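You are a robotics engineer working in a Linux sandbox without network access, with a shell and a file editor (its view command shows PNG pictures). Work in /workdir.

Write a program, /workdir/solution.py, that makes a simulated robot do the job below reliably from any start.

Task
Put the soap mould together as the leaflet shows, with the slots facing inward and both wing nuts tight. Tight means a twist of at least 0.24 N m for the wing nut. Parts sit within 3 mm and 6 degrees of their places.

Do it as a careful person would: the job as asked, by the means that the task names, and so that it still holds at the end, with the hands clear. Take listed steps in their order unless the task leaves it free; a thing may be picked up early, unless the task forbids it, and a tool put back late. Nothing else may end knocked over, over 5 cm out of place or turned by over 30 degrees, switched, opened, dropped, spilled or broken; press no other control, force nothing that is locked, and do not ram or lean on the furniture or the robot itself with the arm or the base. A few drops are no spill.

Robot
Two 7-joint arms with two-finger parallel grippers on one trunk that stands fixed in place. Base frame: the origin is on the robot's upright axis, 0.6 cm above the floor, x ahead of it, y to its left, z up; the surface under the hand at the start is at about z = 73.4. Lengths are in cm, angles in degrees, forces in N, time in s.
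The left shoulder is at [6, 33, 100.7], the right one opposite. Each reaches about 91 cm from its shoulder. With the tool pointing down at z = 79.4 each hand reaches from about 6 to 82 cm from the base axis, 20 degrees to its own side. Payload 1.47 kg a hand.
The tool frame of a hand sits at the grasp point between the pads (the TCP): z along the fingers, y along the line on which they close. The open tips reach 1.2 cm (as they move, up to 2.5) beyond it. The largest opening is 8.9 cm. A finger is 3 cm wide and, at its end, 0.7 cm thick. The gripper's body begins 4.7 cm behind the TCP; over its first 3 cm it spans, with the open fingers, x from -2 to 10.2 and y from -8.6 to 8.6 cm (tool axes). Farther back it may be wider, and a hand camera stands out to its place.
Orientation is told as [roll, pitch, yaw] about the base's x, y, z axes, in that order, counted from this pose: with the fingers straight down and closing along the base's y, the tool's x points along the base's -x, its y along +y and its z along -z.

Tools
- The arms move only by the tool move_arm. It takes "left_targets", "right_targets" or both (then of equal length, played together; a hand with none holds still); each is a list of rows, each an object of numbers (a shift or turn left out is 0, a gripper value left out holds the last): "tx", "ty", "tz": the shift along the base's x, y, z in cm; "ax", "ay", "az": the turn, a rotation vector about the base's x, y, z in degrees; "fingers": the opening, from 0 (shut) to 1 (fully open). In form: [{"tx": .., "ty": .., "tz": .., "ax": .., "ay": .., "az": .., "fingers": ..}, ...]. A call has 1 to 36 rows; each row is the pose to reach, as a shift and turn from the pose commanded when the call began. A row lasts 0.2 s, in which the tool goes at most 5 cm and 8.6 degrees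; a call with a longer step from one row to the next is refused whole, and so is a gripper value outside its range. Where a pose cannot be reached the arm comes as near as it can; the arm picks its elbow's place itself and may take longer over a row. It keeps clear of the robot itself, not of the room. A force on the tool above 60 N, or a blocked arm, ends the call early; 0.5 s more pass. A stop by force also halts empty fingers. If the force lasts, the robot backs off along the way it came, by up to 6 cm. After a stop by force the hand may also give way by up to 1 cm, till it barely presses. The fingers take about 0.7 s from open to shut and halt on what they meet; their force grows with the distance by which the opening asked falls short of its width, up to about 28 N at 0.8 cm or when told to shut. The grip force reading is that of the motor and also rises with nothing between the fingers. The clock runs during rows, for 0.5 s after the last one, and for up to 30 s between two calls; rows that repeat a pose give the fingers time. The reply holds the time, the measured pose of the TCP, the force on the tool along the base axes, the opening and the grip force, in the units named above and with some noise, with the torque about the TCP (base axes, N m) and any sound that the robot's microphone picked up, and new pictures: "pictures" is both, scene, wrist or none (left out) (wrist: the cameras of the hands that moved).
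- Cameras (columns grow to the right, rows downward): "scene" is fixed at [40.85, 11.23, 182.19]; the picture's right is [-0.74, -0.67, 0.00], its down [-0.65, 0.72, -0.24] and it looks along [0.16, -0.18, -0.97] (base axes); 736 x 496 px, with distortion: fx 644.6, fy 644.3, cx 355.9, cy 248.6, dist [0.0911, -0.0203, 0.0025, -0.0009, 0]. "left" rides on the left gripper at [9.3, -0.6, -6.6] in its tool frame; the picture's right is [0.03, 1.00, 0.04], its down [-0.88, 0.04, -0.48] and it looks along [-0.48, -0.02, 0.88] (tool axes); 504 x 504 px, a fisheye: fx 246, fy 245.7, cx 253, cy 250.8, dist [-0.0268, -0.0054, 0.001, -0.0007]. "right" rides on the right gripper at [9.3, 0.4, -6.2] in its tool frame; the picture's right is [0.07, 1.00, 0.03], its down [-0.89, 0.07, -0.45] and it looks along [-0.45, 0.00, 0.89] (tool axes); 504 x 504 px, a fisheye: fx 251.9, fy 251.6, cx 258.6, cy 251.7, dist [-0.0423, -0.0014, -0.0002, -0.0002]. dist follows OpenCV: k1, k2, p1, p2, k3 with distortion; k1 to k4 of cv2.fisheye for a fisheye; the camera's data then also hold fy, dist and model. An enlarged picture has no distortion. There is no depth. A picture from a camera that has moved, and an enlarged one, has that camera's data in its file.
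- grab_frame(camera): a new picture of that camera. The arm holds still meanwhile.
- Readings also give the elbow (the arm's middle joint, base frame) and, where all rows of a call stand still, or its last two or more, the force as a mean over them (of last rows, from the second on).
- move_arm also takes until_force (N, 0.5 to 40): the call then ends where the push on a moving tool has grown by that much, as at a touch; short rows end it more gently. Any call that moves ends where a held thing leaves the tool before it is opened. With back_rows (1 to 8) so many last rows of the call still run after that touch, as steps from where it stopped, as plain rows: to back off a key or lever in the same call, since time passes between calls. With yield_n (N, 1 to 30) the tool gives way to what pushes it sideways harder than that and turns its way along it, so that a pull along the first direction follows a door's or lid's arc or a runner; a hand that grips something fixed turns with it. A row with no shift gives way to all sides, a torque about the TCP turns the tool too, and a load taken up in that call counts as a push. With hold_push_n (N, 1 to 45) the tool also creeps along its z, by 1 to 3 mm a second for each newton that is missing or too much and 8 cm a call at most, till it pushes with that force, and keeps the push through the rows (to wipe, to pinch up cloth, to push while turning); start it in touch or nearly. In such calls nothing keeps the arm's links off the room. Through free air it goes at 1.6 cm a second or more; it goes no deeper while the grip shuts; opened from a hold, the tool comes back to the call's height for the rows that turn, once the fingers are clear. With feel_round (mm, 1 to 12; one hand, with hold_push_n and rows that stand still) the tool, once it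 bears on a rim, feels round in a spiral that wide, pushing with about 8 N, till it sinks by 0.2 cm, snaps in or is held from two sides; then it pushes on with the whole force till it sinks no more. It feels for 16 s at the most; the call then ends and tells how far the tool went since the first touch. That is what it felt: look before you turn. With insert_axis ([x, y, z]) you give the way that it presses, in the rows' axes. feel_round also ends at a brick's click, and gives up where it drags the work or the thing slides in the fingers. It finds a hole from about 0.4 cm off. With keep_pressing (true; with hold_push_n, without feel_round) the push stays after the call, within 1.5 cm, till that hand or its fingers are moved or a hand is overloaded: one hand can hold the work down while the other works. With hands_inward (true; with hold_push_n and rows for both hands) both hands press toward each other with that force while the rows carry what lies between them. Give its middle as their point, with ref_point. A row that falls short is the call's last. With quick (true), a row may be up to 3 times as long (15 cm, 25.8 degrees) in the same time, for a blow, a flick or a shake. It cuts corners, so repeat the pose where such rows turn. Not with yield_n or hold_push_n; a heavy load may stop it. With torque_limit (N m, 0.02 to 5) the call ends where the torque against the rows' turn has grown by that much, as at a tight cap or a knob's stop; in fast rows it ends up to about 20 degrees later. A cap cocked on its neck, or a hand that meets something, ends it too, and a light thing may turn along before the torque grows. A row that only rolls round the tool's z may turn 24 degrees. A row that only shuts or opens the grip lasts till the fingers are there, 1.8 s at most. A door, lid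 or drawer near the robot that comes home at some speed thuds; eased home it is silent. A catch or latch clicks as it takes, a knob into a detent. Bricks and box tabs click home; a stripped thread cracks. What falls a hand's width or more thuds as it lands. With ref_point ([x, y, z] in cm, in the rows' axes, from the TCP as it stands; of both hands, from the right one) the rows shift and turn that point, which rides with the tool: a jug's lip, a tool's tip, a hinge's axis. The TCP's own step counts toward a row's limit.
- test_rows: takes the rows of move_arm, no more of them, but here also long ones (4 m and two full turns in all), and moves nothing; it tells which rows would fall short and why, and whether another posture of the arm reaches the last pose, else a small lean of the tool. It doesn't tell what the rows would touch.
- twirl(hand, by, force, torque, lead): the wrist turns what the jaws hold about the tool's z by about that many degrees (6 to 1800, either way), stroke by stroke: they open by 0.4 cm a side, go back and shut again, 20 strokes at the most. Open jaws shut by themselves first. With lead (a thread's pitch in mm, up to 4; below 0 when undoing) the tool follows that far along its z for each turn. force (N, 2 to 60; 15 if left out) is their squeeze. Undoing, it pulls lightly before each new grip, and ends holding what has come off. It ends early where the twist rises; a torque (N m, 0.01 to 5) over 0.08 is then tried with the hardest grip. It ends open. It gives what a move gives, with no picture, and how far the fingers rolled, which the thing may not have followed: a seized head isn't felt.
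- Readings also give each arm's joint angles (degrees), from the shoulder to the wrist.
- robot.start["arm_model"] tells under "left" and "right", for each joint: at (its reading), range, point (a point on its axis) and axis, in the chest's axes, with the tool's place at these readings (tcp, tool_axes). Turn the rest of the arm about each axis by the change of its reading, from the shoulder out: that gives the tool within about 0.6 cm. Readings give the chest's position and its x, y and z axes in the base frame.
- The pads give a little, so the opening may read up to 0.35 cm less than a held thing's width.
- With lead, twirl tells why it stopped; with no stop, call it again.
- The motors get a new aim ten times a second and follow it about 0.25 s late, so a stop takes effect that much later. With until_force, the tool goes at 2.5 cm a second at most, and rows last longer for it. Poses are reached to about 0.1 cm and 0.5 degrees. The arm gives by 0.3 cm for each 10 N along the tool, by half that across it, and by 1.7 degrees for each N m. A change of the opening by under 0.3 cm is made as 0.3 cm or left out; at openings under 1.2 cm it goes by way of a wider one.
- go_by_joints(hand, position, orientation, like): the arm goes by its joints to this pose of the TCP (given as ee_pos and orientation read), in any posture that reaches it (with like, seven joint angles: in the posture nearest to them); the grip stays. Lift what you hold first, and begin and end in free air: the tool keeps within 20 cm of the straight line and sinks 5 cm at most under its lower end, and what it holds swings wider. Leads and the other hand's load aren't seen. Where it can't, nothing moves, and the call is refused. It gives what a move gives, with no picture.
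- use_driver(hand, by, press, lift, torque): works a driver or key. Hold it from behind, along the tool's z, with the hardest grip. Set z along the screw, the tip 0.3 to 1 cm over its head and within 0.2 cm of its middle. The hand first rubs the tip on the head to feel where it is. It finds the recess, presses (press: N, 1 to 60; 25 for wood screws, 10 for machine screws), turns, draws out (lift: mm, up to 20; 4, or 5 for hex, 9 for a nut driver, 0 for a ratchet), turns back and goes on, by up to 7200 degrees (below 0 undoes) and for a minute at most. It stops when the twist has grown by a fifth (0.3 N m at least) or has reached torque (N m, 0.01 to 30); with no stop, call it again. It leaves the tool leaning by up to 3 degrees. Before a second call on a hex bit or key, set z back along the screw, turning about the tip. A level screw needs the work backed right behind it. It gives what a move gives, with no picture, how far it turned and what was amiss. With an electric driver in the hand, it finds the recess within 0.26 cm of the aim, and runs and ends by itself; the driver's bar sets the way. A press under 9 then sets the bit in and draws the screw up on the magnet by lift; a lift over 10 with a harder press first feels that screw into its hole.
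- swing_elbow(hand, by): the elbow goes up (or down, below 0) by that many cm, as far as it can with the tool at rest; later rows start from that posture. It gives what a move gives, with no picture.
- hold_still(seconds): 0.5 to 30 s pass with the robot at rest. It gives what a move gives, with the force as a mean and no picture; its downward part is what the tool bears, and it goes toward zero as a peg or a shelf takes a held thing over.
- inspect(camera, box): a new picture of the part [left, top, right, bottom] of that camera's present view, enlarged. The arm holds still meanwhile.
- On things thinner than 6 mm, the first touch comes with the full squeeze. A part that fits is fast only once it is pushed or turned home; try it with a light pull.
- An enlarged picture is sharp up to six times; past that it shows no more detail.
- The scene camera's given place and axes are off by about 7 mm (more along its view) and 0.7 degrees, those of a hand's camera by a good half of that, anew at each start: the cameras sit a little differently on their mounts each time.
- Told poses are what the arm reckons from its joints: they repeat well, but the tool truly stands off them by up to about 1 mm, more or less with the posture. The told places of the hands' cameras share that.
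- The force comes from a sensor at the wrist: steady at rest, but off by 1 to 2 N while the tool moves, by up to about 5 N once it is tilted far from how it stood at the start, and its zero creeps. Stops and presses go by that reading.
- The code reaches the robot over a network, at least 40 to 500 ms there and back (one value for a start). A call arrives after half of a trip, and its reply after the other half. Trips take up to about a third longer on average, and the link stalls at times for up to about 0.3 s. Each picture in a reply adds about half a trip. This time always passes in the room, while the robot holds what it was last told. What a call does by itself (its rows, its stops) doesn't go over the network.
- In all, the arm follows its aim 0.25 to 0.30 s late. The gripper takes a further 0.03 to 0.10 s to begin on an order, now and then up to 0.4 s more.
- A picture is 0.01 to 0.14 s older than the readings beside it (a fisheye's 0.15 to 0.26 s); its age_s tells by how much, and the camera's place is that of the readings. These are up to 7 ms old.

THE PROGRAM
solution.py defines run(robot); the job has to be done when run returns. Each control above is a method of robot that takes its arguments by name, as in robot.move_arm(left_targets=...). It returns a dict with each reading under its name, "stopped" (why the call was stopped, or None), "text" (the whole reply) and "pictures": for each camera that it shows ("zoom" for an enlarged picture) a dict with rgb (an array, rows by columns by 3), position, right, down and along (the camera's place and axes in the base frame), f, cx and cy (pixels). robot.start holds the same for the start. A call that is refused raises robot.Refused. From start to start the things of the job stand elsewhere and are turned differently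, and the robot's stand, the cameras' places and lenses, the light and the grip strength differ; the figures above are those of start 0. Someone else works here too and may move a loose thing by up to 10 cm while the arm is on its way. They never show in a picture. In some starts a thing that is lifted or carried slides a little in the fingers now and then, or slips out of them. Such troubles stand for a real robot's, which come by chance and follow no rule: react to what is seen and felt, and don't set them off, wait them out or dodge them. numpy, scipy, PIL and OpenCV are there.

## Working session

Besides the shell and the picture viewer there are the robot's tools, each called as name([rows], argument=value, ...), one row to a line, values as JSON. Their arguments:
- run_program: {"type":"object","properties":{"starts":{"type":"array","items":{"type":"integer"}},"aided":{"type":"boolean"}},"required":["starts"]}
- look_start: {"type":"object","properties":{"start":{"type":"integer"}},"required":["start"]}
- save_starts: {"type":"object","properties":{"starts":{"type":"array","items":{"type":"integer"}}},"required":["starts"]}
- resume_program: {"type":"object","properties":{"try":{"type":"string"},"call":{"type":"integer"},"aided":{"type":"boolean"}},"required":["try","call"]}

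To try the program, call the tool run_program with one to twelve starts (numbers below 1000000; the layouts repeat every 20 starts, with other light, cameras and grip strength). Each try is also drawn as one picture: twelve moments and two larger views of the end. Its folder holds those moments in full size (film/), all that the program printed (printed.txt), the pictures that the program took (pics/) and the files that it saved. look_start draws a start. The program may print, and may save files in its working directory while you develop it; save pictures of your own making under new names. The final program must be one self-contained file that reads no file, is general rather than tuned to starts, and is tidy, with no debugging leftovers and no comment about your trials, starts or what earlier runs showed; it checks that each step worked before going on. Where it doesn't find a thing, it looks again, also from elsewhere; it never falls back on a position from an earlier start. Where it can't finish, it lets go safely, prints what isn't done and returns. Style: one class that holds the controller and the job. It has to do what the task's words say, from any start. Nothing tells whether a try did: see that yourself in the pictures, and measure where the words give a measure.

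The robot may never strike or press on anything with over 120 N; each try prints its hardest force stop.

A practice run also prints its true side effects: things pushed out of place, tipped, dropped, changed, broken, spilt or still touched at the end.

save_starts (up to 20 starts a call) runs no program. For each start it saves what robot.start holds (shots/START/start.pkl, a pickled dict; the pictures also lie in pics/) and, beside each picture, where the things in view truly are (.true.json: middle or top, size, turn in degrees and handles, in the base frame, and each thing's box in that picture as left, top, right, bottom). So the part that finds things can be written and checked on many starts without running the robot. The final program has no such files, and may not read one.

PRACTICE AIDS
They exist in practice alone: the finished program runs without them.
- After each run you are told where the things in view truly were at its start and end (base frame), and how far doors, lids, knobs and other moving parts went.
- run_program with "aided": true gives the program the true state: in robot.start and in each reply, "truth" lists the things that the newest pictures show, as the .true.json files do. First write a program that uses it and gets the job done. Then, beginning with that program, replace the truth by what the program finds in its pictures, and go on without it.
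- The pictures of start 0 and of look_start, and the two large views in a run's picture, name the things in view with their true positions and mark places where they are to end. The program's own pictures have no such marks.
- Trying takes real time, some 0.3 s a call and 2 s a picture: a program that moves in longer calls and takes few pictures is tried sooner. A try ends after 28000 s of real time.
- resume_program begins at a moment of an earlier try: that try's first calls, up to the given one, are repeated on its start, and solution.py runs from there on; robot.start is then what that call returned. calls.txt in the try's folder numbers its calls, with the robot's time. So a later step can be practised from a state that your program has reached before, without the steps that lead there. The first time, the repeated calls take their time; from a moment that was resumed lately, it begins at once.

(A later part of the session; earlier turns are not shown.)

```bash
cd /workdir && sed -n 1,340p src/g_work.py
```

```text
    # ------------------------------------------------------------ planning

    def seat_of(self, kind, seat):
        """Where a seat is now."""
        frame = SEATS[kind][seat]
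        return self.base.frame @ pose(frame[:3, 3] * self.scale, frame[:3, :3])

    def slots_offset(self):
        """How far the mouths of the slots are shifted and turned, as the boards stand in their grooves."""
        a, b = (inward(self.base, outward(board, (0, 0, BOARD_HEIGHT))) * self.scale
                for board in sorted(self.fitted("board"), key=lambda board: board.seat))
        return pose((a + b) / 2 * [1, 1, 0], turn(Z, heading(b - a) - 90))

    def seat_goals(self, kind):
        taken = [part.seat for part in self.fitted(kind)]
        lean, sweep = (8, 180) if kind == "wing nut" else (50, 0)
        return [Record(frame=self.seat_of(kind, seat) @ pose(rotation=turn(Z, spin)), seat=seat, spin=spin, cost=0,
                       hover=ENTRY[kind] + 1.3, leeway=3.2 if kind in PLATES else 0, lean=lean, sweep=sweep)
                for seat in range(len(SEATS[kind])) if seat not in taken for spin in SPINS[kind]]

    def free_spots(self, part, count):
        """Points of the bare table within easy reach, with room for the part round them."""
        clear, room = self.chart.room[::4, ::4], min(part.shape.radius, 6) + 3
        grid = np.stack(np.meshgrid(self.chart.xs, self.chart.ys, [self.table], indexing="ij"), -1)[::4, ::4, 0]
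        spots, clear = grid[clear > room], clear[clear > room]
        for thing in without(self.things, part):
            clear = np.minimum(clear, norm(spots[:, None, :2] - outward(thing, thing.shape.skin[::7])[:, :2]).min(1))
        reach = np.min([((norm(spots[:, :2] - arm.shoulder[:2]) - 50) / 10) ** 2
                        + (max(0, norm(goal.frame[:2, 3] - arm.shoulder[:2]) - 60) / 4) ** 2
                        for arm in self.arms for goal in self.seat_goals(part.kind)], axis=0)
        costs = reach + norm(spots - middle(part)) / 40 - np.minimum(clear, 14) / 4
        chosen = []
        for k in np.argsort(costs):
            if clear[k] > room and len(chosen) < count and all(norm(spots[k] - spot) > 8 for spot in chosen):
                chosen.append(spots[k])
        return chosen

    def table_goals(self, part, tilts):
        """Goals on the bare table, with the part tilted so far from upright; a nut then tips onto its foot or side."""
        goals = []
        for (rank, spot), tilt, yaw in product(enumerate(self.free_spots(part, 4)), tilts, range(0, 360, 30)):
            frame, rest = (pose(spot * [1, 1, 0], turn(Z, yaw)) @ self.lying(part.kind, turn(X, each)).frame
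                           for each in (tilt, 90 * int(tilt / 90)))
            goals.append(Record(frame=frame, rest=rest, seat=None, hover=HOVER, leeway=0.3, lean=63, sweep=0,
                                cost=(tilt / 14) ** 2 + 0.2 * rank))
        return goals

    def reachable(self, arm, *tools):
        """The strain of these tool poses; it is infinite if one is out of reach."""
        stands = [posture(arm.shoulder, tool) for tool in tools]
        return max(map(strain, stands)) if all(map(in_reach, stands)) else np.inf

    def shortfall(self, arm, tool, width, goal, obstacles):
        """How far over its goal a part has to be let go for the hand to stay clear; infinite if that is too far."""
        for short in np.arange(0, goal.leeway + 0.1, 0.3):
            if not self.blocked(arm, shifted(tool, short * Z), width + 0.7, obstacles, 0.08):
                return short
        return np.inf

    def takes(self, part, ways=grasps):
        """The grasps of a part that an arm can reach, cheapest first."""
        lowest = bottom([part])
        floor = lowest if abs(lowest - self.table - BASE_TOP) < 0.4 else self.table
        takes = [Record(arm=arm, grasp=grasp, free=None, cost=grasp.cost + 0.1 * (arm.side * middle(part)[1] < 0)
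                        + self.reachable(arm, grasp.tool, backed(grasp.tool, grasp, HOVER)))
                 for grasp, arm in product(ways(part, floor), self.arms)]
        return cheapest_first(takes)

    def can_take(self, take, part):
        """Whether the hand has room to come to a grasp and to close on nothing but the part."""
        if take.free is None:
            grasp, play = take.grasp, min(1.6, take.grasp.opening - take.grasp.width)
            tools = [backed(grasp.tool, grasp, rise) for rise in (0, 1.2, HOVER)]
            take.free = not (any(self.blocked(take.arm, tool, grasp.opening, self.obstacles(part), margin)
                                 or any(touches(limb, part, 0.3 * play) for limb in gripper(tool, grasp.opening))
                                 for tool, margin in zip(tools, (0.2, 0.2, 0.5)))
                             or self.blocked(take.arm, grasp.tool, grasp.width, self.obstacles(part), -0.1))
        return take.free

    def delivery(self, take, goal, part):
        """The cost of bringing a part to a goal with a grasp; infinite if that can't be done."""
        tool = goal.frame @ inverse(take.grasp.grip)
        rolled = [tool @ pose(rotation=turn(Z, each)) for each in range(0, goal.sweep + 1, 20)]
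        cost = self.reachable(take.arm, shifted(tool, goal.hover * Z), *rolled)
        if cost < np.inf:
            cost += 0.4 * self.shortfall(take.arm, tool, take.grasp.width, goal, self.obstacles(part))
        return cost

    def can_carry(self, take, part, frame):
        """Whether there is a way for the part from where it is taken to a pose."""
        grasp = take.grasp
        return self.route(take.arm, backed(grasp.tool, grasp, HOVER), frame @ inverse(grasp.grip), grasp.width,
                          self.obstacles(part), moved(part, grasp.grip)) is not None

    def plan(self, part, goals):
        """The cheapest way for one hand to take the part and put it on one of the goals, or None."""
        options, frames = [], np.reshape([goal.frame for goal in goals], (-1, 4, 4))
        for take in self.takes(part) if goals else []:
            tools = frames @ inverse(take.grasp.grip)
            leans = np.degrees(np.arccos(np.clip(-tools[:, 2, 2], -1, 1)))
            turned = np.abs(wrapped(heading(tools[:, :3, 1]) - heading(take.grasp.tool[:3, 1])))
            costs = take.cost + (leans / 35) ** 2 + turned / 500
            options += [(costs[k] + goal.cost, take, goal) for k, goal in enumerate(goals) if leans[k] < goal.lean]
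        plans = []
        for cost, take, goal in sorted(options, key=lambda option: option[0]):
            if len(plans) > 5 or any(plan.cost < cost - 0.3 for plan in plans):
                break
            cost += self.delivery(take, goal, part) if self.can_take(take, part) else np.inf
            if cost < np.inf:
                plans.append(Record(takes=[take], goal=goal, cost=cost))
        return next((plan for plan in cheapest_first(plans)
                     if self.can_carry(plan.takes[0], part, shifted(plan.goal.frame, plan.goal.hover * Z))), None)

    def meeting(self, first, second, part):
        """A pose of the part at which it can pass from the first hand's grasp to the second's, or None."""
        def stations(frame):
            tools = [frame @ inverse(take.grasp.grip) for take in (first, second)]
            return [(take, tool, backed(tool, take.grasp, distance))
                    for take, tool, distance in zip((first, second), tools, (RETREAT, HOVER))]

        options = [(sum(self.reachable(take.arm, tool, back) + (angle(tool[:3, 2], -Z) / 50) ** 2
                        for take, tool, back in stations(frame)), frame)
                   for frame in meetings(first.grasp.grip, second.grasp.grip, first.arm.side, self.table)]
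        for cost, frame in sorted(options, key=lambda option: option[0])[:4]:
            others = [limbs(take.arm.shoulder, tool, take.grasp.opening) for take, tool, _ in stations(frame)[::-1]]
            obstacles = self.obstacles(part) + [moved(part, frame)]
            if cost < np.inf and self.can_carry(first, part, frame) and all(
                    self.route(take.arm, self.parking(take.arm), back, FULL_OPENING, obstacles + other)
                    for (take, _, back), other in zip(stations(frame), others)):
                return frame
        return None

    def plan_handover(self, part):
        """The cheapest way to a seat on which one hand takes the part and passes it to the other, or None."""
        firsts = list(islice((take for take in self.takes(part) if self.can_take(take, part)), 30))
        if not firsts or part.kind == "wing nut":
            return None
        seconds = [(take.cost + self.delivery(take, goal, part), take, goal) for goal in self.seat_goals(part.kind)
                   for arm in self.arms for take in islice((take for take in self.takes(moved(part, goal.frame))
                                                            if take.arm is arm and take.grasp.way == 0), 30)]
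        plans = cheapest_first(Record(takes=[first, second], goal=goal, cost=first.cost + cost)
                               for first, (cost, second, goal) in product(firsts, seconds)
                               if first.arm is not second.arm)
        for plan in islice((plan for plan in plans if go_together(*(take.grasp for take in plan.takes))), 40):
            plan.meeting = self.meeting(*plan.takes, part)
            if plan.meeting is not None:
                return plan
        return None

    def plan_fitting(self, part):
        """A way to a seat, by one hand if that is easy and else by both; or None."""
        direct = self.plan(part, self.seat_goals(part.kind))
        return direct if direct and direct.cost < 4 else self.plan_handover(part) or direct

    def plan_standing(self, part):
        """A way to stand a part upright on the table, or None."""
        return self.plan(part, self.table_goals(part, STANDING_TILTS.get(part.kind, (0,))))

    def plan_relaying(self, part):
        """A way to lay a nut down, or tip it off its head, so that it can be stood up; or None."""
        def handy(goal):
            nut = moved(part, goal.rest)
            return any(take.cost < 2 and angle(take.grasp.grip[:3, 2], -Z) < 55 and self.can_take(take, nut)
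                       for take in self.takes(nut))

        with self.missing([part]):
            plans = (self.plan(part, list(filter(handy, self.table_goals(part, both(tilt)))))
                     for tilt in (90, 130, 150) if part.kind == "wing nut")
            return next(filter(None, plans), None)

    def plan_fetching(self, part):
        """A grasp by which a part can at least be brought to a handier place, or None."""
        for ways in [grasps] + [rough_grasps] * 12:
            for take in islice((take for take in self.takes(part, ways) if self.can_take(take, part)), 6):
                if self.can_carry(take, part, self.parking(take.arm) @ take.grasp.grip):
                    return Record(takes=[take], goal=None)
        return None

    def frees(self, part, shift):
        """Whether a part can slide so far, and be taken there."""
        way = [moved(part, frame) for frame in line(part.frame, shifted(part.frame, shift), 1.0)]
        with self.missing([part]):
            return (self.on_table(middle(way[-1])) > 5 and all(self.has_room([each], 0.5) for each in way[1:])
                    and any(self.can_take(take, way[-2])
                            for ways in (grasps, rough_grasps) for take in self.takes(way[-2], ways)[:300]))

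    def plan_pushing(self, part):
        """A way to push a part out of a tight place with the shut fingers, or None."""
        for length, yaw in product((4, 6, 9), range(0, 360, 30)):
            way = self.base.frame[:3, :3] @ turn(Z, yaw) @ X
            for tool in pushing_poses(part, way) if self.frees(part, length * way) else []:
                tools = [tool @ pose(-HOVER * Z), tool] + line(tool, shifted(tool, (length + 0.4) * way), 1.0)
                for arm in self.nearest_first(middle(part)):
                    if self.reachable(arm, *tools) < 2 and not any(
                            self.blocked(arm, each, 0, self.obstacles(part), 0.15) for each in tools):
                        return Record(takes=[], goal=None, arm=arm, tools=tools)
        return None

    def choose(self, kind):
        """A loose part and the most direct plan for it; one that has strayed from its rack comes first."""
        loose = sorted((part for part in self.parts(kind) if part.seat is None), key=lambda part: middle(part)[0])
        planners = (self.plan_fitting, self.plan_standing, self.plan_relaying, self.plan_fetching, self.plan_pushing)
        for racked, planner, part in product((False, True), planners, loose):
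            plan = racked == bool(part.carrier) and planner(part)
            if plan:
                return part, plan
        raise RuntimeError(f"no {kind} can be taken")

    # ------------------------------------------------------------ taking and putting down

    def grasp(self, arm, part, grasp, tool):
        """Closes the fingers on a part from a little way back; beside a thin one they first feel for the table."""
        self.slide(arm, backed(tool, grasp, HOVER - 1))
        if np.ptp(corners([part])[:, 2]) < 0.7 and not self.other(arm).load:
            arrived = self.slide(arm, backed(tool, grasp, 0.6), 0.4, grasp.width + 0.9)
            self.slide(arm, backed(tool, grasp, -0.8), 0.07, until_force=3)
        else:
            arrived = self.slide(arm, tool, 0.4, until_force=6)
        width = self.set_fingers(arm, 0) if arrived else 0
        least, most = (0, grasp.width + 0.5) if grasp.way is None else (grasp.width - 0.45, grasp.width + 0.25)
        if not max(0.15, least) < width < most:
            self.set_fingers(arm, grasp.opening)
            self.slide(arm, backed(tool, grasp, HOVER), 0.5)
            raise Mishap("the fingers missed it")
        arm.load, arm.grip, arm.width = part, pinched(part, grasp, self.tool(arm)), width
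        part.carrier = part.seat = None

    def pick(self, part, take):
        """Takes the part and lifts it, unless a close look finds it somewhere else."""
        arm, grasp, planned = take.arm, take.grasp, part.frame
        expect(self.go(arm, backed(grasp.tool, grasp, HOVER), grasp.opening), "the hand did not get to it")
        if not self.confirm(arm, part, outward(part, grasp.point)):
            self.refuted.append(middle(part))
            raise Mishap("it is not where it was")
        tool = part.frame @ inverse(planned) @ grasp.tool
        distance, degrees = gap(tool, grasp.tool)
        if distance > 1 or degrees > 10:
            return False
        self.grasp(arm, part, grasp, tool)
        self.slide(arm, backed(tool, grasp, HOVER), 0.5)
        return True

    def let_go(self, arm, play, away):
        arm.load = None
        self.set_fingers(arm, arm.width + play)
        self.slide(arm, shifted(arm.aim, away), 1.0)

    def see_load(self, arm, views):
        """Corrects the pose of the part in the hand, which may have slid and turned between the pads."""
        part, pads = arm.load, self.tool(arm) @ pose(1.5 * Z)
        frames = [part.frame] + [part.frame @ pose(rotation=turn(Z, 180))] * (part.kind == "board")
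        slid = [pads @ pose((x, 0, z), turn(Y, tilt)) @ inverse(pads) @ part.frame
                for (x, z), tilt in product(((0, 0), (0, 1), (-1, 0.5), (1, 0.5)), (0, -8, 8, -22, 22))]
        with self.missing([part]):
            found = [self.sighting(views, [moved(part, frame)], GRIPPED, doubt, pads)
                     for frame, doubt in product(frames, (0.15, 0.5))]
            if not certain(found):
                found += [self.sighting(views, [moved(part, frame)], GRIPPED, 0.4, pads) for frame in slid]
        expect(self.adopt([part], found, SURE - 0.05), "it sits badly in the fingers")
        arm.grip = inverse(self.tool(arm)) @ part.frame

    def look_at_load(self, arm, part):
        return self.look(arm, None, self.near(part, carry(self.tool(arm), 3 * Z), 9))

    def hand_over(self, part, plan):
        """Passes the part from the first hand of the plan to the second."""
        (giver, giving), (taker, taking) = ((take.arm, take.grasp) for take in plan.takes)
        expect(self.go(giver, plan.meeting @ inverse(giver.grip)), "there is no way to the other hand")
        self.see_load(giver, self.look_at_load(giver, part))
        ready = backed(part.frame @ inverse(taking.grip), taking, HOVER)
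        expect(self.travel(taker, ready, taking.opening), "the other hand did not get to it")
        self.see_load(giver, self.look_at_load(giver, part) + self.look_at_load(taker, part))
        self.grasp(taker, part, taking, part.frame @ inverse(taking.grip))
        self.let_go(giver, 1.6, RETREAT * giver.aim[:3, :3] @ giving.back)

    def put_down(self, arm, goal):
        """Stands the part in the hand on the table."""
        part, tool = arm.load, goal.frame @ inverse(arm.grip)
        expect(self.go(arm, shifted(tool, HOVER * Z)), "there is no way to put it down")
        self.lower(arm, tool, 0, -0.2)
        self.let_go(arm, 1.7, HOVER * Z)
        part.rest = goal.rest
        self.level([part])

    def push(self, part, arm, tools):
        """Sets the shut fingers on or behind a part and moves it gently along."""
        above, start, *_, end = tools
        shift = end[:3, 3] - start[:3, 3]
        expect(self.go(arm, above, 0), "the hand did not get to it")
        if lies_flat(part):
            self.slide(arm, start @ pose(Z), 0.25, until_force=3)
            self.play(arm, [arm.aim] * 3 + line(arm.aim, shifted(arm.aim, shift), 0.4), hold_push_n=4)
            arm.aim, arm.trust = self.tool(arm), 1
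        elif self.slide(arm, start, 0.3, until_force=3):
            self.slide(arm, end, 0.4, until_force=4)
        part.frame = shifted(part.frame, shift)
        self.slide(arm, arm.aim @ pose(-HOVER * Z), 1.0)

    def set_aside(self, arm):
        """Lowers what the hand holds, however it sits there, onto the bare table and lets go of it."""
        while arm.load:
            with suppress(Mishap):
                height = arm.aim[2, 3] - bottom([arm.load] + self.body(arm))
                for spot, spin in product(self.free_spots(arm.load, 12), (0, 60, -60, 120, -120, 180)):
                    tool = pose(spot + (height + 6) * Z, turn(Z, spin) @ arm.aim[:3, :3])
                    if self.reachable(arm, tool) < 1 and self.go(arm, tool):
                        break
                self.slide(arm, shifted(arm.aim, (self.table + height - 1 - arm.aim[2, 3]) * Z), 0.25, until_force=4)
                self.let_go(arm, 2.5, 8 * Z)

    # ------------------------------------------------------------ fitting parts

    def see_lean(self, views, board):
        """Notes whether a fitted board stands upright or, wedged by a plate, leans outward in its groove."""
        frames = [self.seat_of("board", board.seat) @ pose(rotation=turn(X, lean)) for lean in (0, 4, 7, 10)]
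        with self.missing([board]):
            scores = [self.sighting(views, [moved(board, frame)], SLOTTED, 0.1, frame).score for frame in frames]
        scores[0] = max(SURE, scores[0] + 0.1)
        board.home = inverse(self.base.frame) @ frames[np.argmax(scores)]

    def right_board(self, board):
        """Pushes a leaning board back upright with the shut fingers."""
        seat = self.seat_of("board", board.seat)
        point = carry(seat, (0, -0.6 * self.scale - 0.7, BOARD_HEIGHT * self.scale - 1 + tip_of(0)))
        arm, away = self.nearest_first(point)[0], -seat[:3, 1]
        tool = min((pointing(point, heading(seat[:3, 0]) + half) for half in (0, 180)),
                   key=lambda tool: abs(posture(arm.shoulder, tool).roll))
        if self.go(arm, shifted(tool, 2.2 * away), 0):
            self.slide(arm, tool, 0.12, until_force=4)
            self.slide(arm, shifted(arm.aim, away + HOVER * Z), 0.5)
        board.frame, board.home = seat, inverse(self.base.frame) @ seat

    def follow_mould(self, views):
        """Corrects the mould's pose and the lean of its boards; tells whether the views show it."""
        self.level(self.family(self.base))
        for board in self.fitted("board") if not self.fitted("yoke") else []:
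            self.see_lean(views, board)
        return self.recognise(views, self.family(self.base), 11)

    def see_mould(self, arm, part, *patches):
```

```bash
cd /workdir && sed -n 340,660p src/g_work.py; cat src/z_run.py; cat dev.py; cat sm.py; cat ed.py
```

```text
    def see_mould(self, arm, part, *patches):
        """Follows the mould and returns views of a part over it, by this hand and by the idle one; or None."""
        views, family = self.look(arm, None, *patches), self.family(self.base)
        if not self.follow_mould(views):
            return None
        if part.kind in PLATES:
            fit(views, [group([board], SLOTTED, board.frame) for board in self.fitted("board")], self.obstacles(), 0.08)
        if self.other(arm).parked:
            around = np.vstack([patches[0] + offset for offset in product(both(2), both(2), (0, -5))])
            aside = self.look(self.other(arm), around)
            slack = [(aside[0].stance.slack, 3 * STANCE_SPREAD)]
            if fit(aside, [group(family, FIXED)], self.obstacles(), 0.3, slack) > SURE - 0.1:
                views += aside
        return views

    def seated_tool(self, arm, goal):
        """The tool's pose when the part in the hand is on its seat."""
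        offset = self.slots_offset() if arm.load.kind in PLATES else pose()
        return self.seat_of(arm.load.kind, goal.seat) @ offset @ pose(rotation=turn(Z, goal.spin)) @ inverse(arm.grip)

    def line_up(self, arm, goal):
        """Brings the part in the hand right over its seat, by sight."""
        part = arm.load
        for _ in range(6):
            hover = shifted(self.seated_tool(arm, goal), goal.hover * self.base.frame[:3, 2])
            distance, degrees = gap(hover, self.tool(arm))
            (self.slide if distance < 1.5 and degrees < 8 else self.go)(arm, hover)
            points = self.near(part, carry(self.tool(arm), 2 * Z), 9)
            foot = points[points[:, 2] < points[:, 2].min() + 0.5]
            under = np.vstack([foot + offset for offset in product(both(1), both(1), (0, -2))])
            views = self.see_mould(arm, part, points, under)
            if not views:
                self.find_again(self.base)
                continue
            self.see_load(arm, views)
            foot = part.shape.box[::2]
            off = inward(moved(part, self.seated_tool(arm, goal) @ arm.grip), outward(part, foot)) - foot
            if np.abs(off[:, :2]).max() < 0.3:
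                return
        raise Mishap("it does not line up with its seat")

    def height_over(self, arm, tool):
        return (self.tool(arm)[:3, 3] - tool[:3, 3]) @ self.base.frame[:3, 2]

    def lower(self, arm, tool, entry, short, force=5):
        """Lowers the hand to so far short of a pose, or till something bears it; slowly at the entry and the end."""
        heights = [self.height_over(arm, tool)]
        while heights[-1] > short:
            gently = abs(heights[-1] - entry - 0.1) < 0.55 or heights[-1] < short + 0.7
            heights.append(max(short, heights[-1] - (0.1 if gently else 0.35)))
        tools = [shifted(tool, height * self.base.frame[:3, 2]) for height in heights + [short]]
        self.play(arm, line(arm.aim, tools[0]) + tools[1:], until_force=force)
        return self.height_over(arm, tool)

    def wiggle(self, arm):
        """Circles a little while pressing lightly, so that an edge that has caught slips into its slot."""
        offsets = [turn(Z, 720 * share) @ X * 0.2 * np.sin(np.pi * share) - 0.1 * Z for share in np.linspace(0, 1, 16)]
        self.play(arm, [shifted(arm.aim, offset) for offset in offsets] + [arm.aim] * 2)

    def insert(self, arm, goal):
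        """Carries the part in the hand to its seat and lowers it in."""
        part = arm.load
        entry = ENTRY[part.kind] * self.scale
        for attempt in range(4):
            self.line_up(arm, goal)
            tool = self.seated_tool(arm, goal)
            short = min(self.shortfall(arm, tool, arm.width, goal, self.obstacles(part)), goal.leeway) or -0.2
            enough = max(short, 0) + DEEP_ENOUGH[part.kind]
            height = self.lower(arm, tool, entry, short)
            if part.kind not in ON_STUDS and enough < height < entry + 0.3:
                self.wiggle(arm)
                height = self.lower(arm, tool, entry, short)
            elif abs(height - entry) < 0.3 and attempt:
                self.play(arm, [arm.aim] * 3, hold_push_n=5, feel_round=4, insert_axis=[0, 0, -1])
                arm.aim, height = self.tool(arm), self.height_over(arm, tool)
                tool = shifted(arm.aim, -height * Z)
            if enough < height < entry - 0.25:
                height = self.lower(arm, tool, entry, short, 10)
            if height < enough:
                return
            self.slide(arm, shifted(tool, goal.hover * Z), 1.0)
        raise Mishap("it does not go into its seat")

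    def note_seated(self, part, goal):
        """Counts a part as fitted; a nut stays as high and as turned as it is, till it is run down."""
        frame = self.seat_of(part.kind, goal.seat) @ pose(rotation=turn(Z, goal.spin))
        if part.kind == "wing nut":
            offset = inverse(frame) @ part.frame
            frame = frame @ pose(offset[2, 3] * Z, footprint(offset)[:3, :3])
        part.carrier, part.seat, part.home = self.base, goal.seat, inverse(self.base.frame) @ frame
        self.level(self.family(self.base))

    def sits_right(self, arm, part):
        """Looks whether a part that was let go is where it belongs."""
        views = self.see_mould(arm, part, self.near(part, carry(self.tool(arm), 6 * Z), 9))
        seen = views and self.seen_seated(views, part)
        return bool(seen) and seen.score > SURE and norm(middle(seen.things[0]) - middle(part)) < 0.3

    def fit_part(self, arm, goal):
        """Puts the part in the hand on a seat, and presses it home if it sticks on the way."""
        part = arm.load
        self.insert(arm, goal)
        tool = self.seated_tool(arm, goal)
        if part.kind == "wing nut":
            self.roll(arm, min(179, 150 - self.wrist(arm)), hold_push_n=3, torque_limit=0.15)
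            arm.aim, arm.trust = self.tool(arm), 1
        self.let_go(arm, 0.8, HOVER * Z)
        self.note_seated(part, goal)
        if self.sits_right(arm, part):
            return
        if part.kind in PLATES:
            above = arm.aim
            self.set_fingers(arm, 0)
            self.slide(arm, tool, 0.2, until_force=8)
            self.slide(arm, above)
        if not self.sits_right(arm, part):
            part.carrier = part.seat = None
            raise Mishap("it does not sit right")

    def note_if_seated(self, part):
        """Counts a part as fitted if it has been found on a free seat."""
        nearest, straightest = (0.9, 16) if part.kind == "wing nut" else (0.35, 5)
        for goal in self.seat_goals(part.kind):
            distance, degrees = gap(goal.frame, part.frame)
            if distance < nearest and degrees < straightest:
                self.note_seated(part, goal)

    def carry_out(self, part, plan):
        if not plan.takes:
            self.push(part, plan.arm, plan.tools)
        elif not self.pick(part, plan.takes[0]):
            return
        if len(plan.takes) > 1:
            self.hand_over(part, plan)
        if plan.goal is None:
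            self.recover(part)
        else:
            (self.put_down if plan.goal.seat is None else self.fit_part)(plan.takes[-1].arm, plan.goal)

    def recover(self, part):
        """Empties the hands and finds out where the part has come to rest."""
        for arm in self.arms:
            self.set_aside(arm)
        self.find_again(part)
        self.note_if_seated(part)

    def review(self):
        """Looks the mould over from all sides, and then for any part that has been knocked off its seat."""
        views = [view for pair in self.views_round(middle(self.base), 3) for view in pair]
        for part in self.family(self.base)[1:] if self.follow_mould(views) else []:
            if self.seen_seated(views, part).score < GONE:
                part.carrier = part.seat = None
                self.recover(part)

    def place(self, kind):
        """Gets one more part of this kind onto a seat."""
        fell_on_mould = False
        for _ in range(14):
            for board in self.fitted("board"):
                if angle(board.home[:3, 2], Z) > 2:
                    self.right_board(board)
            part, plan = self.choose(kind)
            fell_on_mould |= any(touches(part, other, 1.5) for other in self.family(self.base)[1:])
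            try:
                self.carry_out(part, plan)
            except Mishap as mishap:
                print(f"{kind}: {mishap}")
                self.recover(part)
            if part.seat is not None:
                break
        else:
            raise RuntimeError(f"the {kind} could not be fitted")
        if fell_on_mould:
            self.review()

    def assemble(self):
        """Fits the parts in the leaflet's order."""
        for _ in range(16):
            wanted = [kind for kind in SEATS if self.seat_goals(kind)]
            if not wanted:
                return
            self.place(wanted[0])
        raise RuntimeError("the parts do not stay on their seats")

    # ------------------------------------------------------------ the nuts

    def wrist(self, arm):
        """The last joint's angle, counted clockwise."""
        return -arm.side * self.read(arm, "joint angles")[6]

    def twist(self, arm):
        """The torque with which the work resists a clockwise roll."""
        return -self.read(arm, "torque") @ self.tool(arm)[:3, 2]

    def fork_point(self, nut):
        return carry(nut.frame, (FORK_HEIGHT * self.scale + tip_of(FORK_OPENING)) * Z)

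    def reach_wings(self, arm, nut):
        """Comes down on a nut, by sight, with the fingers either side of its wings."""
        def astride():
            tools = [pointing(self.fork_point(nut), heading(nut.frame[:3, 0]) + half) for half in (0, 180)]
            return min(tools, key=lambda tool: abs(posture(arm.shoulder, tool).roll) + gap(tool, arm.aim)[1] / 4)

        for _ in range(3):
            if self.travel(arm, shifted(astride(), HOVER * Z), CLEAR_OF_WINGS):
                views = self.look(arm, None, self.square(middle(nut), 4) + (nut.frame[2, 3] - self.table) * Z)
                if not self.recognise(views, self.family(self.base), 11):
                    self.find_again(self.base)
                    continue
                self.score(views, [nut], SPINNING, 0.3)
                nut.frame[2, 3] = self.table + nut.home[2, 3]
                tool = astride()
                if gap(shifted(tool, HOVER * Z), arm.aim)[0] < 1.5:
                    self.slide(arm, shifted(tool, 1.5 * Z), opening=2.4)
                    if self.slide(arm, tool, 0.2, until_force=5):
                        return
        raise RuntimeError("a hand cannot get at a nut's wings")

    def fork(self, arm, nut, back):
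        """Opens the fingers, rolls back and sets them loosely either side of the nut's wings."""
        self.set_fingers(arm, CLEAR_OF_WINGS)
        self.roll(arm, -back)
        tool = pose(self.fork_point(nut), arm.aim[:3, :3])
        if gap(tool, arm.aim)[0] > 0.12:
            self.slide(arm, tool)
        if self.set_fingers(arm, FORK_OPENING) > FORK_OPENING + 0.6:
            raise RuntimeError("the fingers missed a nut's wings")

    def grip_wings(self, arm):
        """Shuts the fingers from the fork by steps, so as not to jolt the mould."""
        for share in (2 / 3, 1 / 3, 0):
            self.set_fingers(arm, share * FORK_OPENING)

    def hold_mould(self, arm, nut):
        """Keeps the mould from turning by gripping a nut's wings, with the camera away from the other hand."""
        if angle(arm.aim[:3, 0], (middle(self.base) - middle(nut)) * [1, 1, 0]) < 45 and abs(self.wrist(arm)) > 15:
            self.fork(arm, nut, HALF_TURN * np.sign(self.wrist(arm)))
        self.grip_wings(arm)

    def run_down(self, arm, nut):
        """Spins a nut, half a turn at a time, till it bears on the yoke."""
        lowest = self.table + SEATS["wing nut"][nut.seat][2, 3] * self.scale
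        self.set_fingers(arm, FORK_OPENING)
        for _ in range(26):
            if self.wrist(arm) > 60:
                self.fork(arm, nut, HALF_TURN)
            start = self.wrist(arm)
            self.roll(arm, min(HALF_TURN, 100 - start), torque_limit=SEATED_TWIST)
            nut.frame[2, 3] = max(lowest, nut.frame[2, 3] - PITCH * (self.wrist(arm) - start) / 360)
            if "torque" in (self.reading["stopped"] or ""):
                return
        raise RuntimeError("a nut does not run down its thread")

    def nudge(self, arm, degrees):
        """Rolls the tool slowly and rests, so that the twist can be read."""
        step = pose(rotation=turn(Z, degrees / 2))
        self.play(arm, [arm.aim @ step] + [arm.aim @ step @ step] * 4)

    def tighten(self, arm, nut):
        """Grips the wings and turns in small steps; tells whether the full twist was reached."""
        self.set_fingers(arm, CLEAR_OF_WINGS)
        self.settle(arm)
        zero = self.twist(arm)
        self.fork(arm, nut, HALF_TURN if self.wrist(arm) > 40 else 10)
        self.grip_wings(arm)
        twist, start = 0, self.wrist(arm)
        while twist < FINAL_TWIST and self.wrist(arm) < start + 110:
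            self.nudge(arm, np.clip((FINAL_TWIST - twist) / 0.01, 3, 12))
            twist = self.twist(arm) - zero
        for _ in range(8):
            if self.twist(arm) - zero > FINAL_TWIST / 2:
                self.nudge(arm, -1)
        return twist >= FINAL_TWIST

    def fasten(self):
        """Tightens each nut with the hand on its side, while the other hand holds the mould."""
        pairs = list(zip(self.arms, sorted(self.parts("wing nut"), key=lambda nut: -middle(nut)[1])))
        for arm in self.arms:
            self.park(arm)
        for arm, nut in pairs:
            self.reach_wings(arm, nut)
        for working, holding in (pairs, pairs[::-1]):
            self.hold_mould(*holding)
            for _ in range(6):
                self.run_down(*working)
                if self.tighten(*working):
                    self.tight += 1
                    break

    # ------------------------------------------------------------ the whole job

    def stand_down(self):
        """Puts down what the hands hold and takes them away from the work."""
        for arm in self.arms:
            if not arm.load and not arm.parked:
                self.set_fingers(arm, max(2, self.opening(arm)))
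                self.slide(arm, drawn_in(arm.shoulder, shifted(arm.aim, HOVER * Z)), 1.0)
        for arm in self.arms:
            self.set_aside(arm)
            self.park(arm)

    def run(self):
        try:
            self.take_stock()
            self.assemble()
            self.fasten()
        except Exception as trouble:
            print(f"Stopped: {trouble}")
        with suppress(RuntimeError, self.robot.Refused):
            self.stand_down()
        left = {f"{kind} to fit": len(seats) - len(self.fitted(kind)) for kind, seats in SEATS.items()}
        left = [f"{count} x {what}" for what, count in {**left, "wing nut to tighten": 2 - self.tight}.items() if count]
        print("Not done: " + ", ".join(left) if left else "The mould is put together and both wing nuts are tight.")


def run(robot):
    MouldJob(robot).run()

# ======== development hooks
import pickle,time,traceback,functools
np.set_printoptions(precision=2,suppress=True,linewidth=200)
LOG=open('log.txt','w');DUMP=dict(views=[],events=[]);LEVEL=[0]
def log(*a): print('  '*LEVEL[0],*a,file=LOG,flush=True)
def eul(F): return Rotation.from_matrix(F[:3,:3]).as_euler('xyz',degrees=True)
def brief(x):
    if isinstance(x,np.ndarray): return f"<{x[:3,3]}{eul(x).round(1)}>" if x.shape==(4,4) else (str(x) if x.size<8 else '..')
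    if isinstance(x,(float,np.floating)): return f"{x:.3g}"
    if isinstance(x,Record):
        d=x.__dict__
        if 'shoulder' in d: return x.name
        if 'kind' in d: return x.kind+brief(x.frame)
        if 'tones' in d: return f"v{x.n}"
        if 'takes' in d: return 'plan('+' ~ '.join(f"{t.arm.name} w{t.grasp.way} pt{t.grasp.point} at{brief(t.grasp.tool@pose(rotation=DOWN))}" for t in x.takes)+(f" to{brief(x.goal.frame@inverse(x.takes[-1].grasp.grip)@pose(rotation=DOWN))} seat {x.goal.seat} cost {x.cost:.2f})" if x.goal else ')')
        return '_'
    if isinstance(x,(list,tuple)): return '['+' '.join(map(brief,x[:4]))+(' ..' if len(x)>4 else '')+']'
    return str(x)
_mv=make_view
def make_view(picture,stance):
    v=_mv(picture,stance); v.n=len(DUMP['views'])
    DUMP['views'].append(dict(lens=v.lens.__dict__,told=camera_pose(picture),sid=len(DUMP['views']) if not hasattr(stance,'sid') else stance.sid,blinds=[(b.kind,b.frame) for b in stance.blinds],png=cv2.imencode('.jpg',np.asarray(picture['rgb'])[...,::-1],[cv2.IMWRITE_JPEG_QUALITY,97,cv2.IMWRITE_JPEG_SAMPLING_FACTOR,cv2.IMWRITE_JPEG_SAMPLING_FACTOR_444])[1],hand='left' if stance.mount is JOB.left.mount else 'right'))
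    stance.sid=DUMP['views'][-1]['sid']; return v
def snap(): return [(t.kind,t.frame.copy(),t.scale,t.seat) for t in JOB.things]
def save_state(job):
    d={k:v for k,v in job.__dict__.items() if k not in('robot','survey')}
    d['reading']={k:v for k,v in d['reading'].items() if k not in('pictures','truth')}
    pickle.dump(d,open(f'state_{CALLS[0]}.pkl','wb'))
def trace(name,after=None,args=True):
    f=getattr(MouldJob,name,None)
    if f is None: return
    def g(self,*a,**k):
        if args: log(f"{name}({', '.join(map(brief,a))}) t={self.reading['t']:.0f} call={CALLS[0]} cpu={time.process_time():.0f}")
        n=len(DUMP['views']);before=snap();LEVEL[0]+=1
        try: r=f(self,*a,**k)
        except Mishap as e:
            if not hasattr(e,'told'): e.told=log('MISHAP',e)
            raise
        except Exception as e:
            if not hasattr(e,'told'): e.told=log(traceback.format_exc())
            raise
        finally:
            LEVEL[0]-=1
            DUMP['events'].append(dict(name=name,views=(n,len(DUMP['views'])),before=before,after=snap(),mounts={x.name:x.mount.copy() for x in self.arms},table=self.table))
            if name=='find_stray': DUMP['events'][-1].update(arg=[t is a[0] for t in self.things].index(True),spot=a[1])
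        if r is not None or after or not args: log(f"{name} -> {brief(r)}",after(self,r,*a) if after else '')
        if LEVEL[0]==0: save_state(self)
        return r
    setattr(MouldJob,name,g)
CALLS=[0];LASTFIT=[0]
_fit=fit
def fit(views,groups,*a,**k):
    r=_fit(views,groups,*a,**k);LASTFIT[0]=(f'{r:.2f}',groups[0].step);return r
_note=MouldJob.note
def note(self,reply):
    CALLS[0]+=1
    if isinstance(reply.get('truth'),list) and reply.get('pictures'): TRUTH[:]=reply['truth']+(TRUTH if 'zoom' in reply['pictures'] else [])
    extra=[l for l in reply.get('text','').split('\n') if l and not l.startswith(('t:','left_','right_','chest','picture','Picture')) and '.png' not in l and 'joints allow' not in l and l!='taken' and 'of its own' not in l and not l.endswith('can: row 1')]
    if reply.get('stopped') or extra: log('!',CALLS[0],reply.get('stopped'),' | '.join(extra)[:300])
    return _note(self,reply)
MouldJob.note=note
_adopt=MouldJob.adopt
def adopt(self,things,found,*a):
    F=things[0].frame;r=_adopt(self,things,found,*a);d=inverse(F)@things[0].frame
    log('saw' if r else 'NOT SEEN',f"v{len(DUMP['views'])-1}",things[0].kind,len(things),f'{max([e.score for e in found]+[0]):.2f}/{len(found)}'+(f" flip {max([0]+[e.score for e in found if e.things[0].frame[:3,1]@things[0].frame[:3,1]<0]):.2f}" if things[0].kind=='board' else '')+' moved',d[:3,3],rotvec(d[:3,:3]).round(1),true_off(self,things[0]))
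    return r
MouldJob.adopt=adopt
def true_off(self,thing):
    T=[t for t in TRUTH if 'centre' in t]
    if not T: return ''
    c=corners([thing]);t=min(T,key=lambda t:norm(t['centre']-middle(thing)));return f"TRUE {t['centre']-middle(thing)}"
TRUTH=[]
_sighting=MouldJob.sighting
def sighting(self,views,things,spread,*a):
    r=_sighting(self,views,things,spread,*a)
    if spread==SEATED: d=inverse(things[0].frame)@r.things[0].frame;log('seated?',brief(views),f'{r.score:.2f}',middle(r.things[0])-middle(things[0]),rotvec(d[:3,:3]).round(1),true_off(self,things[0]))
    return r
MouldJob.sighting=sighting
_nudge=MouldJob.nudge
def nudge(self,arm,d):
    _nudge(self,arm,d);log(f'nudge {d:.0f} j7 {self.wrist(arm):.0f} twist {self.twist(arm):.3f} other {self.twist(self.other(arm)):.3f}',self.read(arm,'force'),self.read(self.other(arm),'force'))
MouldJob.nudge=nudge
_play=MouldJob.play
def play(self,arm,tools,*a,**k):
    r=_play(self,arm,tools,*a,**k)
    if not r: log('play short',brief(tools[-1]@pose(rotation=DOWN)),'at',brief(self.tool(arm)@pose(rotation=DOWN)),self.read(arm,'force'),self.read(arm,'joint angles'))
    return r
MouldJob.play=play
_look=MouldJob.look
def look(self,arm,*p):
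    r=_look(self,arm,*p)
    DUMP['views'][-1]['truth']=self.reading.get('truth');DUMP['views'][-1]['tool']=self.tool(arm)
    return r
MouldJob.look=look
trace('calibrate',lambda j,r:f"table {j.table:.2f} scale {j.scale:.4f} {j.left.mount} {j.right.mount} {brief(j.base)}")
trace('take_stock',lambda j,r:'\n'.join(brief(t) for t in j.obstacles()))
for n in ('place','pick','insert','put_down','line_up','confirm','run_down','tighten','find_again','hand_over','find_stray','reach_wings','fasten','sits_right','stand_down','recover','right_board','wiggle','push'): trace(n)
trace('feel_base',lambda j,r:brief(j.base));trace('find_base',lambda j,r:brief(j.base)+f' {j.base.scale:.3f}');trace('choose',args=False);trace('set_fingers',args=False);trace('adjust',args=False)
trace('lower',lambda j,r,arm,tool,entry,short,*a:f"entry {entry:.2f} short {short:.2f} F {j.read(arm,'force')} off {carry(inverse(tool),j.tool(arm)[:3,3])[:2]} {rotvec(tool[:3,:3].T@j.tool(arm)[:3,:3])}",False)
_fasten=MouldJob.fasten
def fasten(self):
    _fasten(self)
    if 'RECHECK' in globals(): log('tighten check');self.nudge(self.left,3);self.nudge(self.left,-1);log('tighten check')
MouldJob.fasten=fasten;RECHECK=1
def run(robot):
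    global JOB
    if 'RESUME' in globals():
        JOB=MouldJob.__new__(MouldJob); JOB.__dict__.update(pickle.load(open(f'/workdir/runs/{RESUME[0]}/state_{RESUME[1]}.pkl','rb')))
        JOB.robot=robot; JOB.survey=[]; JOB.reading={**JOB.reading,**robot.start}; CALLS[0]=RESUME[1]; MouldJob.take_stock=lambda j:None
    else: JOB=MouldJob(robot)
    try:
        if 'EXPERIMENT' in globals(): EXPERIMENT(JOB)
        else: JOB.run()
    except Exception:
        log(traceback.format_exc()); print(traceback.format_exc()[-120:])
    finally:
        DUMP['blue']={a.name:a.blue for a in JOB.arms};DUMP['final']=snap(); pickle.dump(DUMP,open('dump.pkl','wb'))
# sm.py RUNPREFIX: one short story per start
import sys,glob,re
for run in sorted(sum([glob.glob(f'/workdir/runs/{a}*') for a in sys.argv[1:]],[])):
    out=[];place='';tw=None;seen=set()
    for n,l in enumerate(open(run+'/log.txt'),1):
        l=re.sub(r' +',' ',l.strip()).replace('[ ','[').replace(' ]',']');l=re.sub(r'([ \[-])0\.(\d)',r'\1.\2',l)
        if l.startswith('calibrate ->'): out.append('cal'+last)
        elif l.startswith('adjust ->'): last=l.split()[2][:3]
        elif l.startswith('place('): out.append(l[6].upper())
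        elif l.startswith('MISHAP'): out.append(f'<{n}>' if 'slipped' in l else f'<{n}:{l[7:]}>')
        elif l.startswith('GAVE UP'): out.append('***'+l[8:])
        elif l.startswith('choose ->') and ' to<' not in l: out.append('fetch')
        elif l.startswith(('hand_over(','put_down(','right_board(','wiggle(','push(')): out.append(l.split('(')[0][:4])
        elif l.startswith(('find_stray ->','fell_into_place -> T','sits_right -> F','pick -> F')): out.append(l.replace('find_stray -> ','fs').replace(' -> ','=')[:-3])
        elif l.startswith('NOT SEEN'): out.append('NS'+l.split()[2])
        elif l.startswith(('saw','seated?')):
            s=float(re.search(r' (\d?\.\d\d)[/ ]',l).group(1));v=re.search(r'v\d+',l).group(0)
            m=re.search(r'TRUE \[(.*)\]',l);e=max(abs(float(x)) for x in m.group(1).split()) if m else 0
            f=re.search(r'flip (\S+)',l)
            if s<.45 or e>.35 or f and float(f.group(1))>s-.02: out.append(f"{v}{'?' if l[1]=='e' else l.split()[2][:2]}{s:.2f}".replace('0.','.')+(f'e{e:.1f}' if e>.35 else '')+(f'f{f.group(1)}' if f else ''))
        elif l.startswith('nudge'):
            t=float(l.split()[5])
            if tw is None: tw=len(out);out.append('');mx=0
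            mx=max(mx,t);out[tw]=f'T{mx:.2f}'
        elif l.startswith('tighten'): tw=None
        elif l.startswith('!') and 'force on the tool changed' not in l and 'torque' not in l and 'held thing' not in l and 'it sank' not in l:
            m=re.sub(r'^! \d+ (None )?(stopped in row \d+ )?','',l);k=re.sub(r'\d+','',m)[:40]
            if k not in seen: seen.add(k);out.append(f'!{n}:{m[:70]}')
        elif ('Error' in l or 'Refused' in l) and not l.startswith(('raise','Interr','RuntimeError: no','RuntimeError: a ')): out.append(l[:150])
    print(run.split('/')[-1],' '.join(out))
def edit(p,*pairs):
    p='/workdir/src/'+p+'.py' if '.' not in p else p
    s=open(p).read()
    for a,b in pairs:
        assert s.count(a)==1,(p,a,s.count(a))
        s=s.replace(a,b)
    open(p,'w').write(s)
def cut(p,a,b,new):
    p='/workdir/src/'+p+'.py' if '.' not in p else p
    s=open(p).read();i=s.index(a);j=s.index(b,i) if b else len(s)
    open(p,'w').write(s[:i]+new+s[j:])
```

```bash
cd /workdir && for r in runs/032_* runs/033_*; do echo -n "$r: "; grep -A4 "^ *feel_base(" $r/log.txt | grep -E "play short|!" | cut -c1-260 | tr '\n' ' ' | sed 's/  */ /g' | cut -c1-330; echo; done 2>&1 | head -40
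```

```text
runs/032_start100:  ! 52 stopped in row 20 (right hand): the force on the tool changed by as much as was asked; the commanded pose now lies on the row's line, as far along as the tool got stopped in row 20 (right hand): the force on the tool changed by as much as was asked; play short <[54.01 -6.16 74.74][ 0. 0. -150.8]> at <[54.05 -6.13 77.98][ -

runs/032_start101:  ! 51 stopped in row 14 (right hand): the force on the tool changed by as much as was asked; the commanded pose now lies on the row's line, as far along as the tool got stopped in row 14 (right hand): the force on the tool changed by as much as was asked; play short <[51.17 -4.9 74.46][ 0. 0. -148.1]> at <[51.1 -4.94 78.76][ -0.

runs/032_start102:  ! 52 stopped in row 14 (left hand): the force on the tool changed by as much as was asked; the commanded pose now lies on the row's line, as far along as the tool got stopped in row 14 (left hand): the force on the tool changed by as much as was asked; th play short <[45.79 22.17 74.34][ 0. 0. 164.8]> at <[45.87 22.19 78.86][ 0

runs/032_start103:  ! 54 stopped in row 19 (left hand): the force on the tool changed by as much as was asked; the commanded pose now lies on the row's line, as far along as the tool got stopped in row 19 (left hand): the force on the tool changed by as much as was asked; th play short <[51.75 6.84 74.47][ 0. 0. 150.2]> at <[51.79 6.82 77.88][ 0. 

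runs/032_start104:  ! 48 stopped in row 13 (right hand): the force on the tool changed by as much as was asked; the commanded pose now lies on the row's line, as far along as the tool got stopped in row 13 (right hand): the force on the tool changed by as much as was asked; play short <[44.27 -4.03 74.55][ 0. 0. -142.9]> at <[44.27 -4.02 79.24][ 0

runs/032_start105:  ! 55 stopped in row 16 (left hand): the force on the tool changed by as much as was asked; the commanded pose now lies on the row's line, as far along as the tool got stopped in row 16 (left hand): the force on the tool changed by as much as was asked; th play short <[46.58 5.52 74.5 ][ 0. 0. 145.9]> at <[46.58 5.48 78.4 ][ 0. 

runs/032_start106:  ! 50 stopped in row 14 (right hand): the force on the tool changed by as much as was asked; the commanded pose now lies on the row's line, as far along as the tool got stopped in row 14 (right hand): the force on the tool changed by as much as was asked; play short <[46.96 -4.81 74.56][ 0. 0. -145.5]> at <[47.01 -4.83 78.93][ -

runs/032_start107:  ! 49 stopped in row 15 (right hand): the force on the tool changed by as much as was asked; the commanded pose now lies on the row's line, as far along as the tool got stopped in row 15 (right hand): the force on the tool changed by as much as was asked; play short <[41.13 -9.22 74.47][ 0. 0. -145.9]> at <[41.13 -9.24 78.69][ -

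runs/032_start108:  ! 54 stopped in row 13 (left hand): the force on the tool changed by as much as was asked; the commanded pose now lies on the row's line, as far along as the tool got stopped in row 13 (left hand): the force on the tool changed by as much as was asked; th play short <[44.55 3.23 74.34][ 0. 0. 142.3]> at <[44.56 3.21 79.09][ -0.

runs/032_start109:  ! 55 stopped in row 17 (left hand): the force on the tool changed by as much as was asked; the commanded pose now lies on the row's line, as far along as the tool got stopped in row 17 (left hand): the force on the tool changed by as much as was asked; th play short <[40.97 7.29 74.59][ 0. 0. 143.7]> at <[40.95 7.3 78.4 ][ 0. -

runs/032_start110:  ! 55 stopped in row 15 (left hand): the force on the tool changed by as much as was asked; the commanded pose now lies on the row's line, as far along as the tool got stopped in row 15 (left hand): the force on the tool changed by as much as was asked; th play short <[50.85 14.97 74.48][ 0. 0. 158.1]> at <[50.85 14.93 78.82][ -

runs/032_start114:  ! 54 stopped in row 17 (left hand): the force on the tool changed by as much as was asked; the commanded pose now lies on the row's line, as far along as the tool got stopped in row 17 (left hand): the force on the tool changed by as much as was asked; th play short <[56.65 2.97 74.56][ 0. 0. 149.3]> at <[56.65 2.97 78.38][ 0.2

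runs/033_start111:  ! 51 stopped in row 14 (right hand): the force on the tool changed by as much as was asked; the commanded pose now lies on the row's line, as far along as the tool got stopped in row 14 (right hand): the force on the tool changed by as much as was asked; play short <[33.97 -8.99 74.81][ 0. 0. -139.4]> at <[34.01 -9.04 79.25][ -

runs/033_start112:  ! 51 stopped in row 18 (right hand): the force on the tool changed by as much as was asked; the commanded pose now lies on the row's line, as far along as the tool got stopped in row 18 (right hand): the force on the tool changed by as much as was asked; play short <[36.13 -5.02 74.44][ 0. 0. -137.1]> at <[36.12 -5.07 78.1 ][ -

runs/033_start113:  ! 55 stopped in row 18 (left hand): the force on the tool changed by as much as was asked; the commanded pose now lies on the row's line, as far along as the tool got stopped in row 18 (left hand): the force on the tool changed by as much as was asked; th play short <[46.9 8.96 74.49][ 0. 0. 149.5]> at <[46.91 8.96 78.03][ 0.1 

runs/033_start115:  ! 50 stopped in row 18 (right hand): the force on the tool changed by as much as was asked; the commanded pose now lies on the row's line, as far along as the tool got stopped in row 18 (right hand): the force on the tool changed by as much as was asked; play short <[57.79 -7.97 74.51][ 0. 0. -154.2]> at <[57.84 -7.95 78.11][ -

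runs/033_start116:  ! 53 stopped in row 14 (right hand): the force on the tool changed by as much as was asked; the commanded pose now lies on the row's line, as far along as the tool got stopped in row 14 (right hand): the force on the tool changed by as much as was asked; play short <[40.84 -5.45 74.49][ 0. 0. -141.7]> at <[40.83 -5.47 78.97][ -

runs/033_start117:  ! 49 stopped in row 16 (right hand): the force on the tool changed by as much as was asked; the commanded pose now lies on the row's line, as far along as the tool got stopped in row 16 (right hand): the force on the tool changed by as much as was asked; play short <[ 44.39 -11.96 74.48][ 0. 0. -151.3]> at <[ 44.46 -11.95 78.5 

runs/033_start118:  ! 54 stopped in row 19 (left hand): the force on the tool changed by as much as was asked; the commanded pose now lies on the row's line, as far along as the tool got stopped in row 19 (left hand): the force on the tool changed by as much as was asked; th play short <[49.64 1.95 74.24][ 0. 0. 144.6]> at <[49.64 1.97 77.62][ -0.

runs/033_start119:  ! 53 stopped in row 15 (left hand): the force on the tool changed by as much as was asked; the commanded pose now lies on the row's line, as far along as the tool got stopped in row 15 (left hand): the force on the tool changed by as much as was asked; th play short <[58.38 6.84 74.49][ 0. 0. 153.5]> at <[58.41 6.84 78.85][ 0.1
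```

```bash
cd /workdir && ls runs/033_132* | head -20; grep -n "60 N\|force" runs/033_132*/calls.txt | head -10 | cut -c1-400; grep -n "def line" -A12 src/*.py
```

```text
src/d_arm.py:66:def line(start, end, step=4.0, swivel=7.0):
src/d_arm.py-67-    """Poses along the straight way to a pose, without the first."""
src/d_arm.py-68-    distance, degrees = gap(start, end)
src/d_arm.py-69-    count = int(max(distance / step, degrees / swivel)) + 1
src/d_arm.py-70-    return [between(start, end, k / count) for k in range(1, count + 1)]
src/d_arm.py-71-
src/d_arm.py-72-
src/d_arm.py-73-def arc(start, end, laps, bow):
src/d_arm.py-74-    """Poses along a way that bows out by a vector and turns the short way round, or by so many laps more."""
src/d_arm.py-75-    (yaw, lean), (last_yaw, last_lean) = yaw_and_lean(start), yaw_and_lean(end)
src/d_arm.py-76-    sweep, shift = wrapped(last_yaw - yaw) + 360 * laps, end[:3, 3] - start[:3, 3]
src/d_arm.py-77-    count = int(max((norm(shift) + 4 * norm(bow)) / 4.0, np.hypot(sweep, norm(last_lean - lean)) / 6.5)) + 1
src/d_arm.py-78-    shares = np.cumsum(np.r_[0.3, 0.7, np.ones(count - 1), 0.7, 0.3]) / (count + 1)
--
src/g_work.py:360:    def line_up(self, arm, goal):
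src/g_work.py-361-        """Brings the part in the hand right over its seat, by sight."""
src/g_work.py-362-        part = arm.load
src/g_work.py-363-        for _ in range(6):
src/g_work.py-364-            hover = shifted(self.seated_tool(arm, goal), goal.hover * self.base.frame[:3, 2])
src/g_work.py-365-            distance, degrees = gap(hover, self.tool(arm))
src/g_work.py-366-            (self.slide if distance < 1.5 and degrees < 8 else self.go)(arm, hover)
src/g_work.py-367-            points = self.near(part, carry(self.tool(arm), 2 * Z), 9)
src/g_work.py-368-            foot = points[points[:, 2] < points[:, 2].min() + 0.5]
src/g_work.py-369-            under = np.vstack([foot + offset for offset in product(both(1), both(1), (0, -2))])
src/g_work.py-370-            views = self.see_mould(arm, part, points, under)
src/g_work.py-371-            if not views:
src/g_work.py-372-                self.find_again(self.base)ls: cannot access 'runs/033_132*': No such file or directory
grep: runs/033_132*/calls.txt: No such file or directory
```

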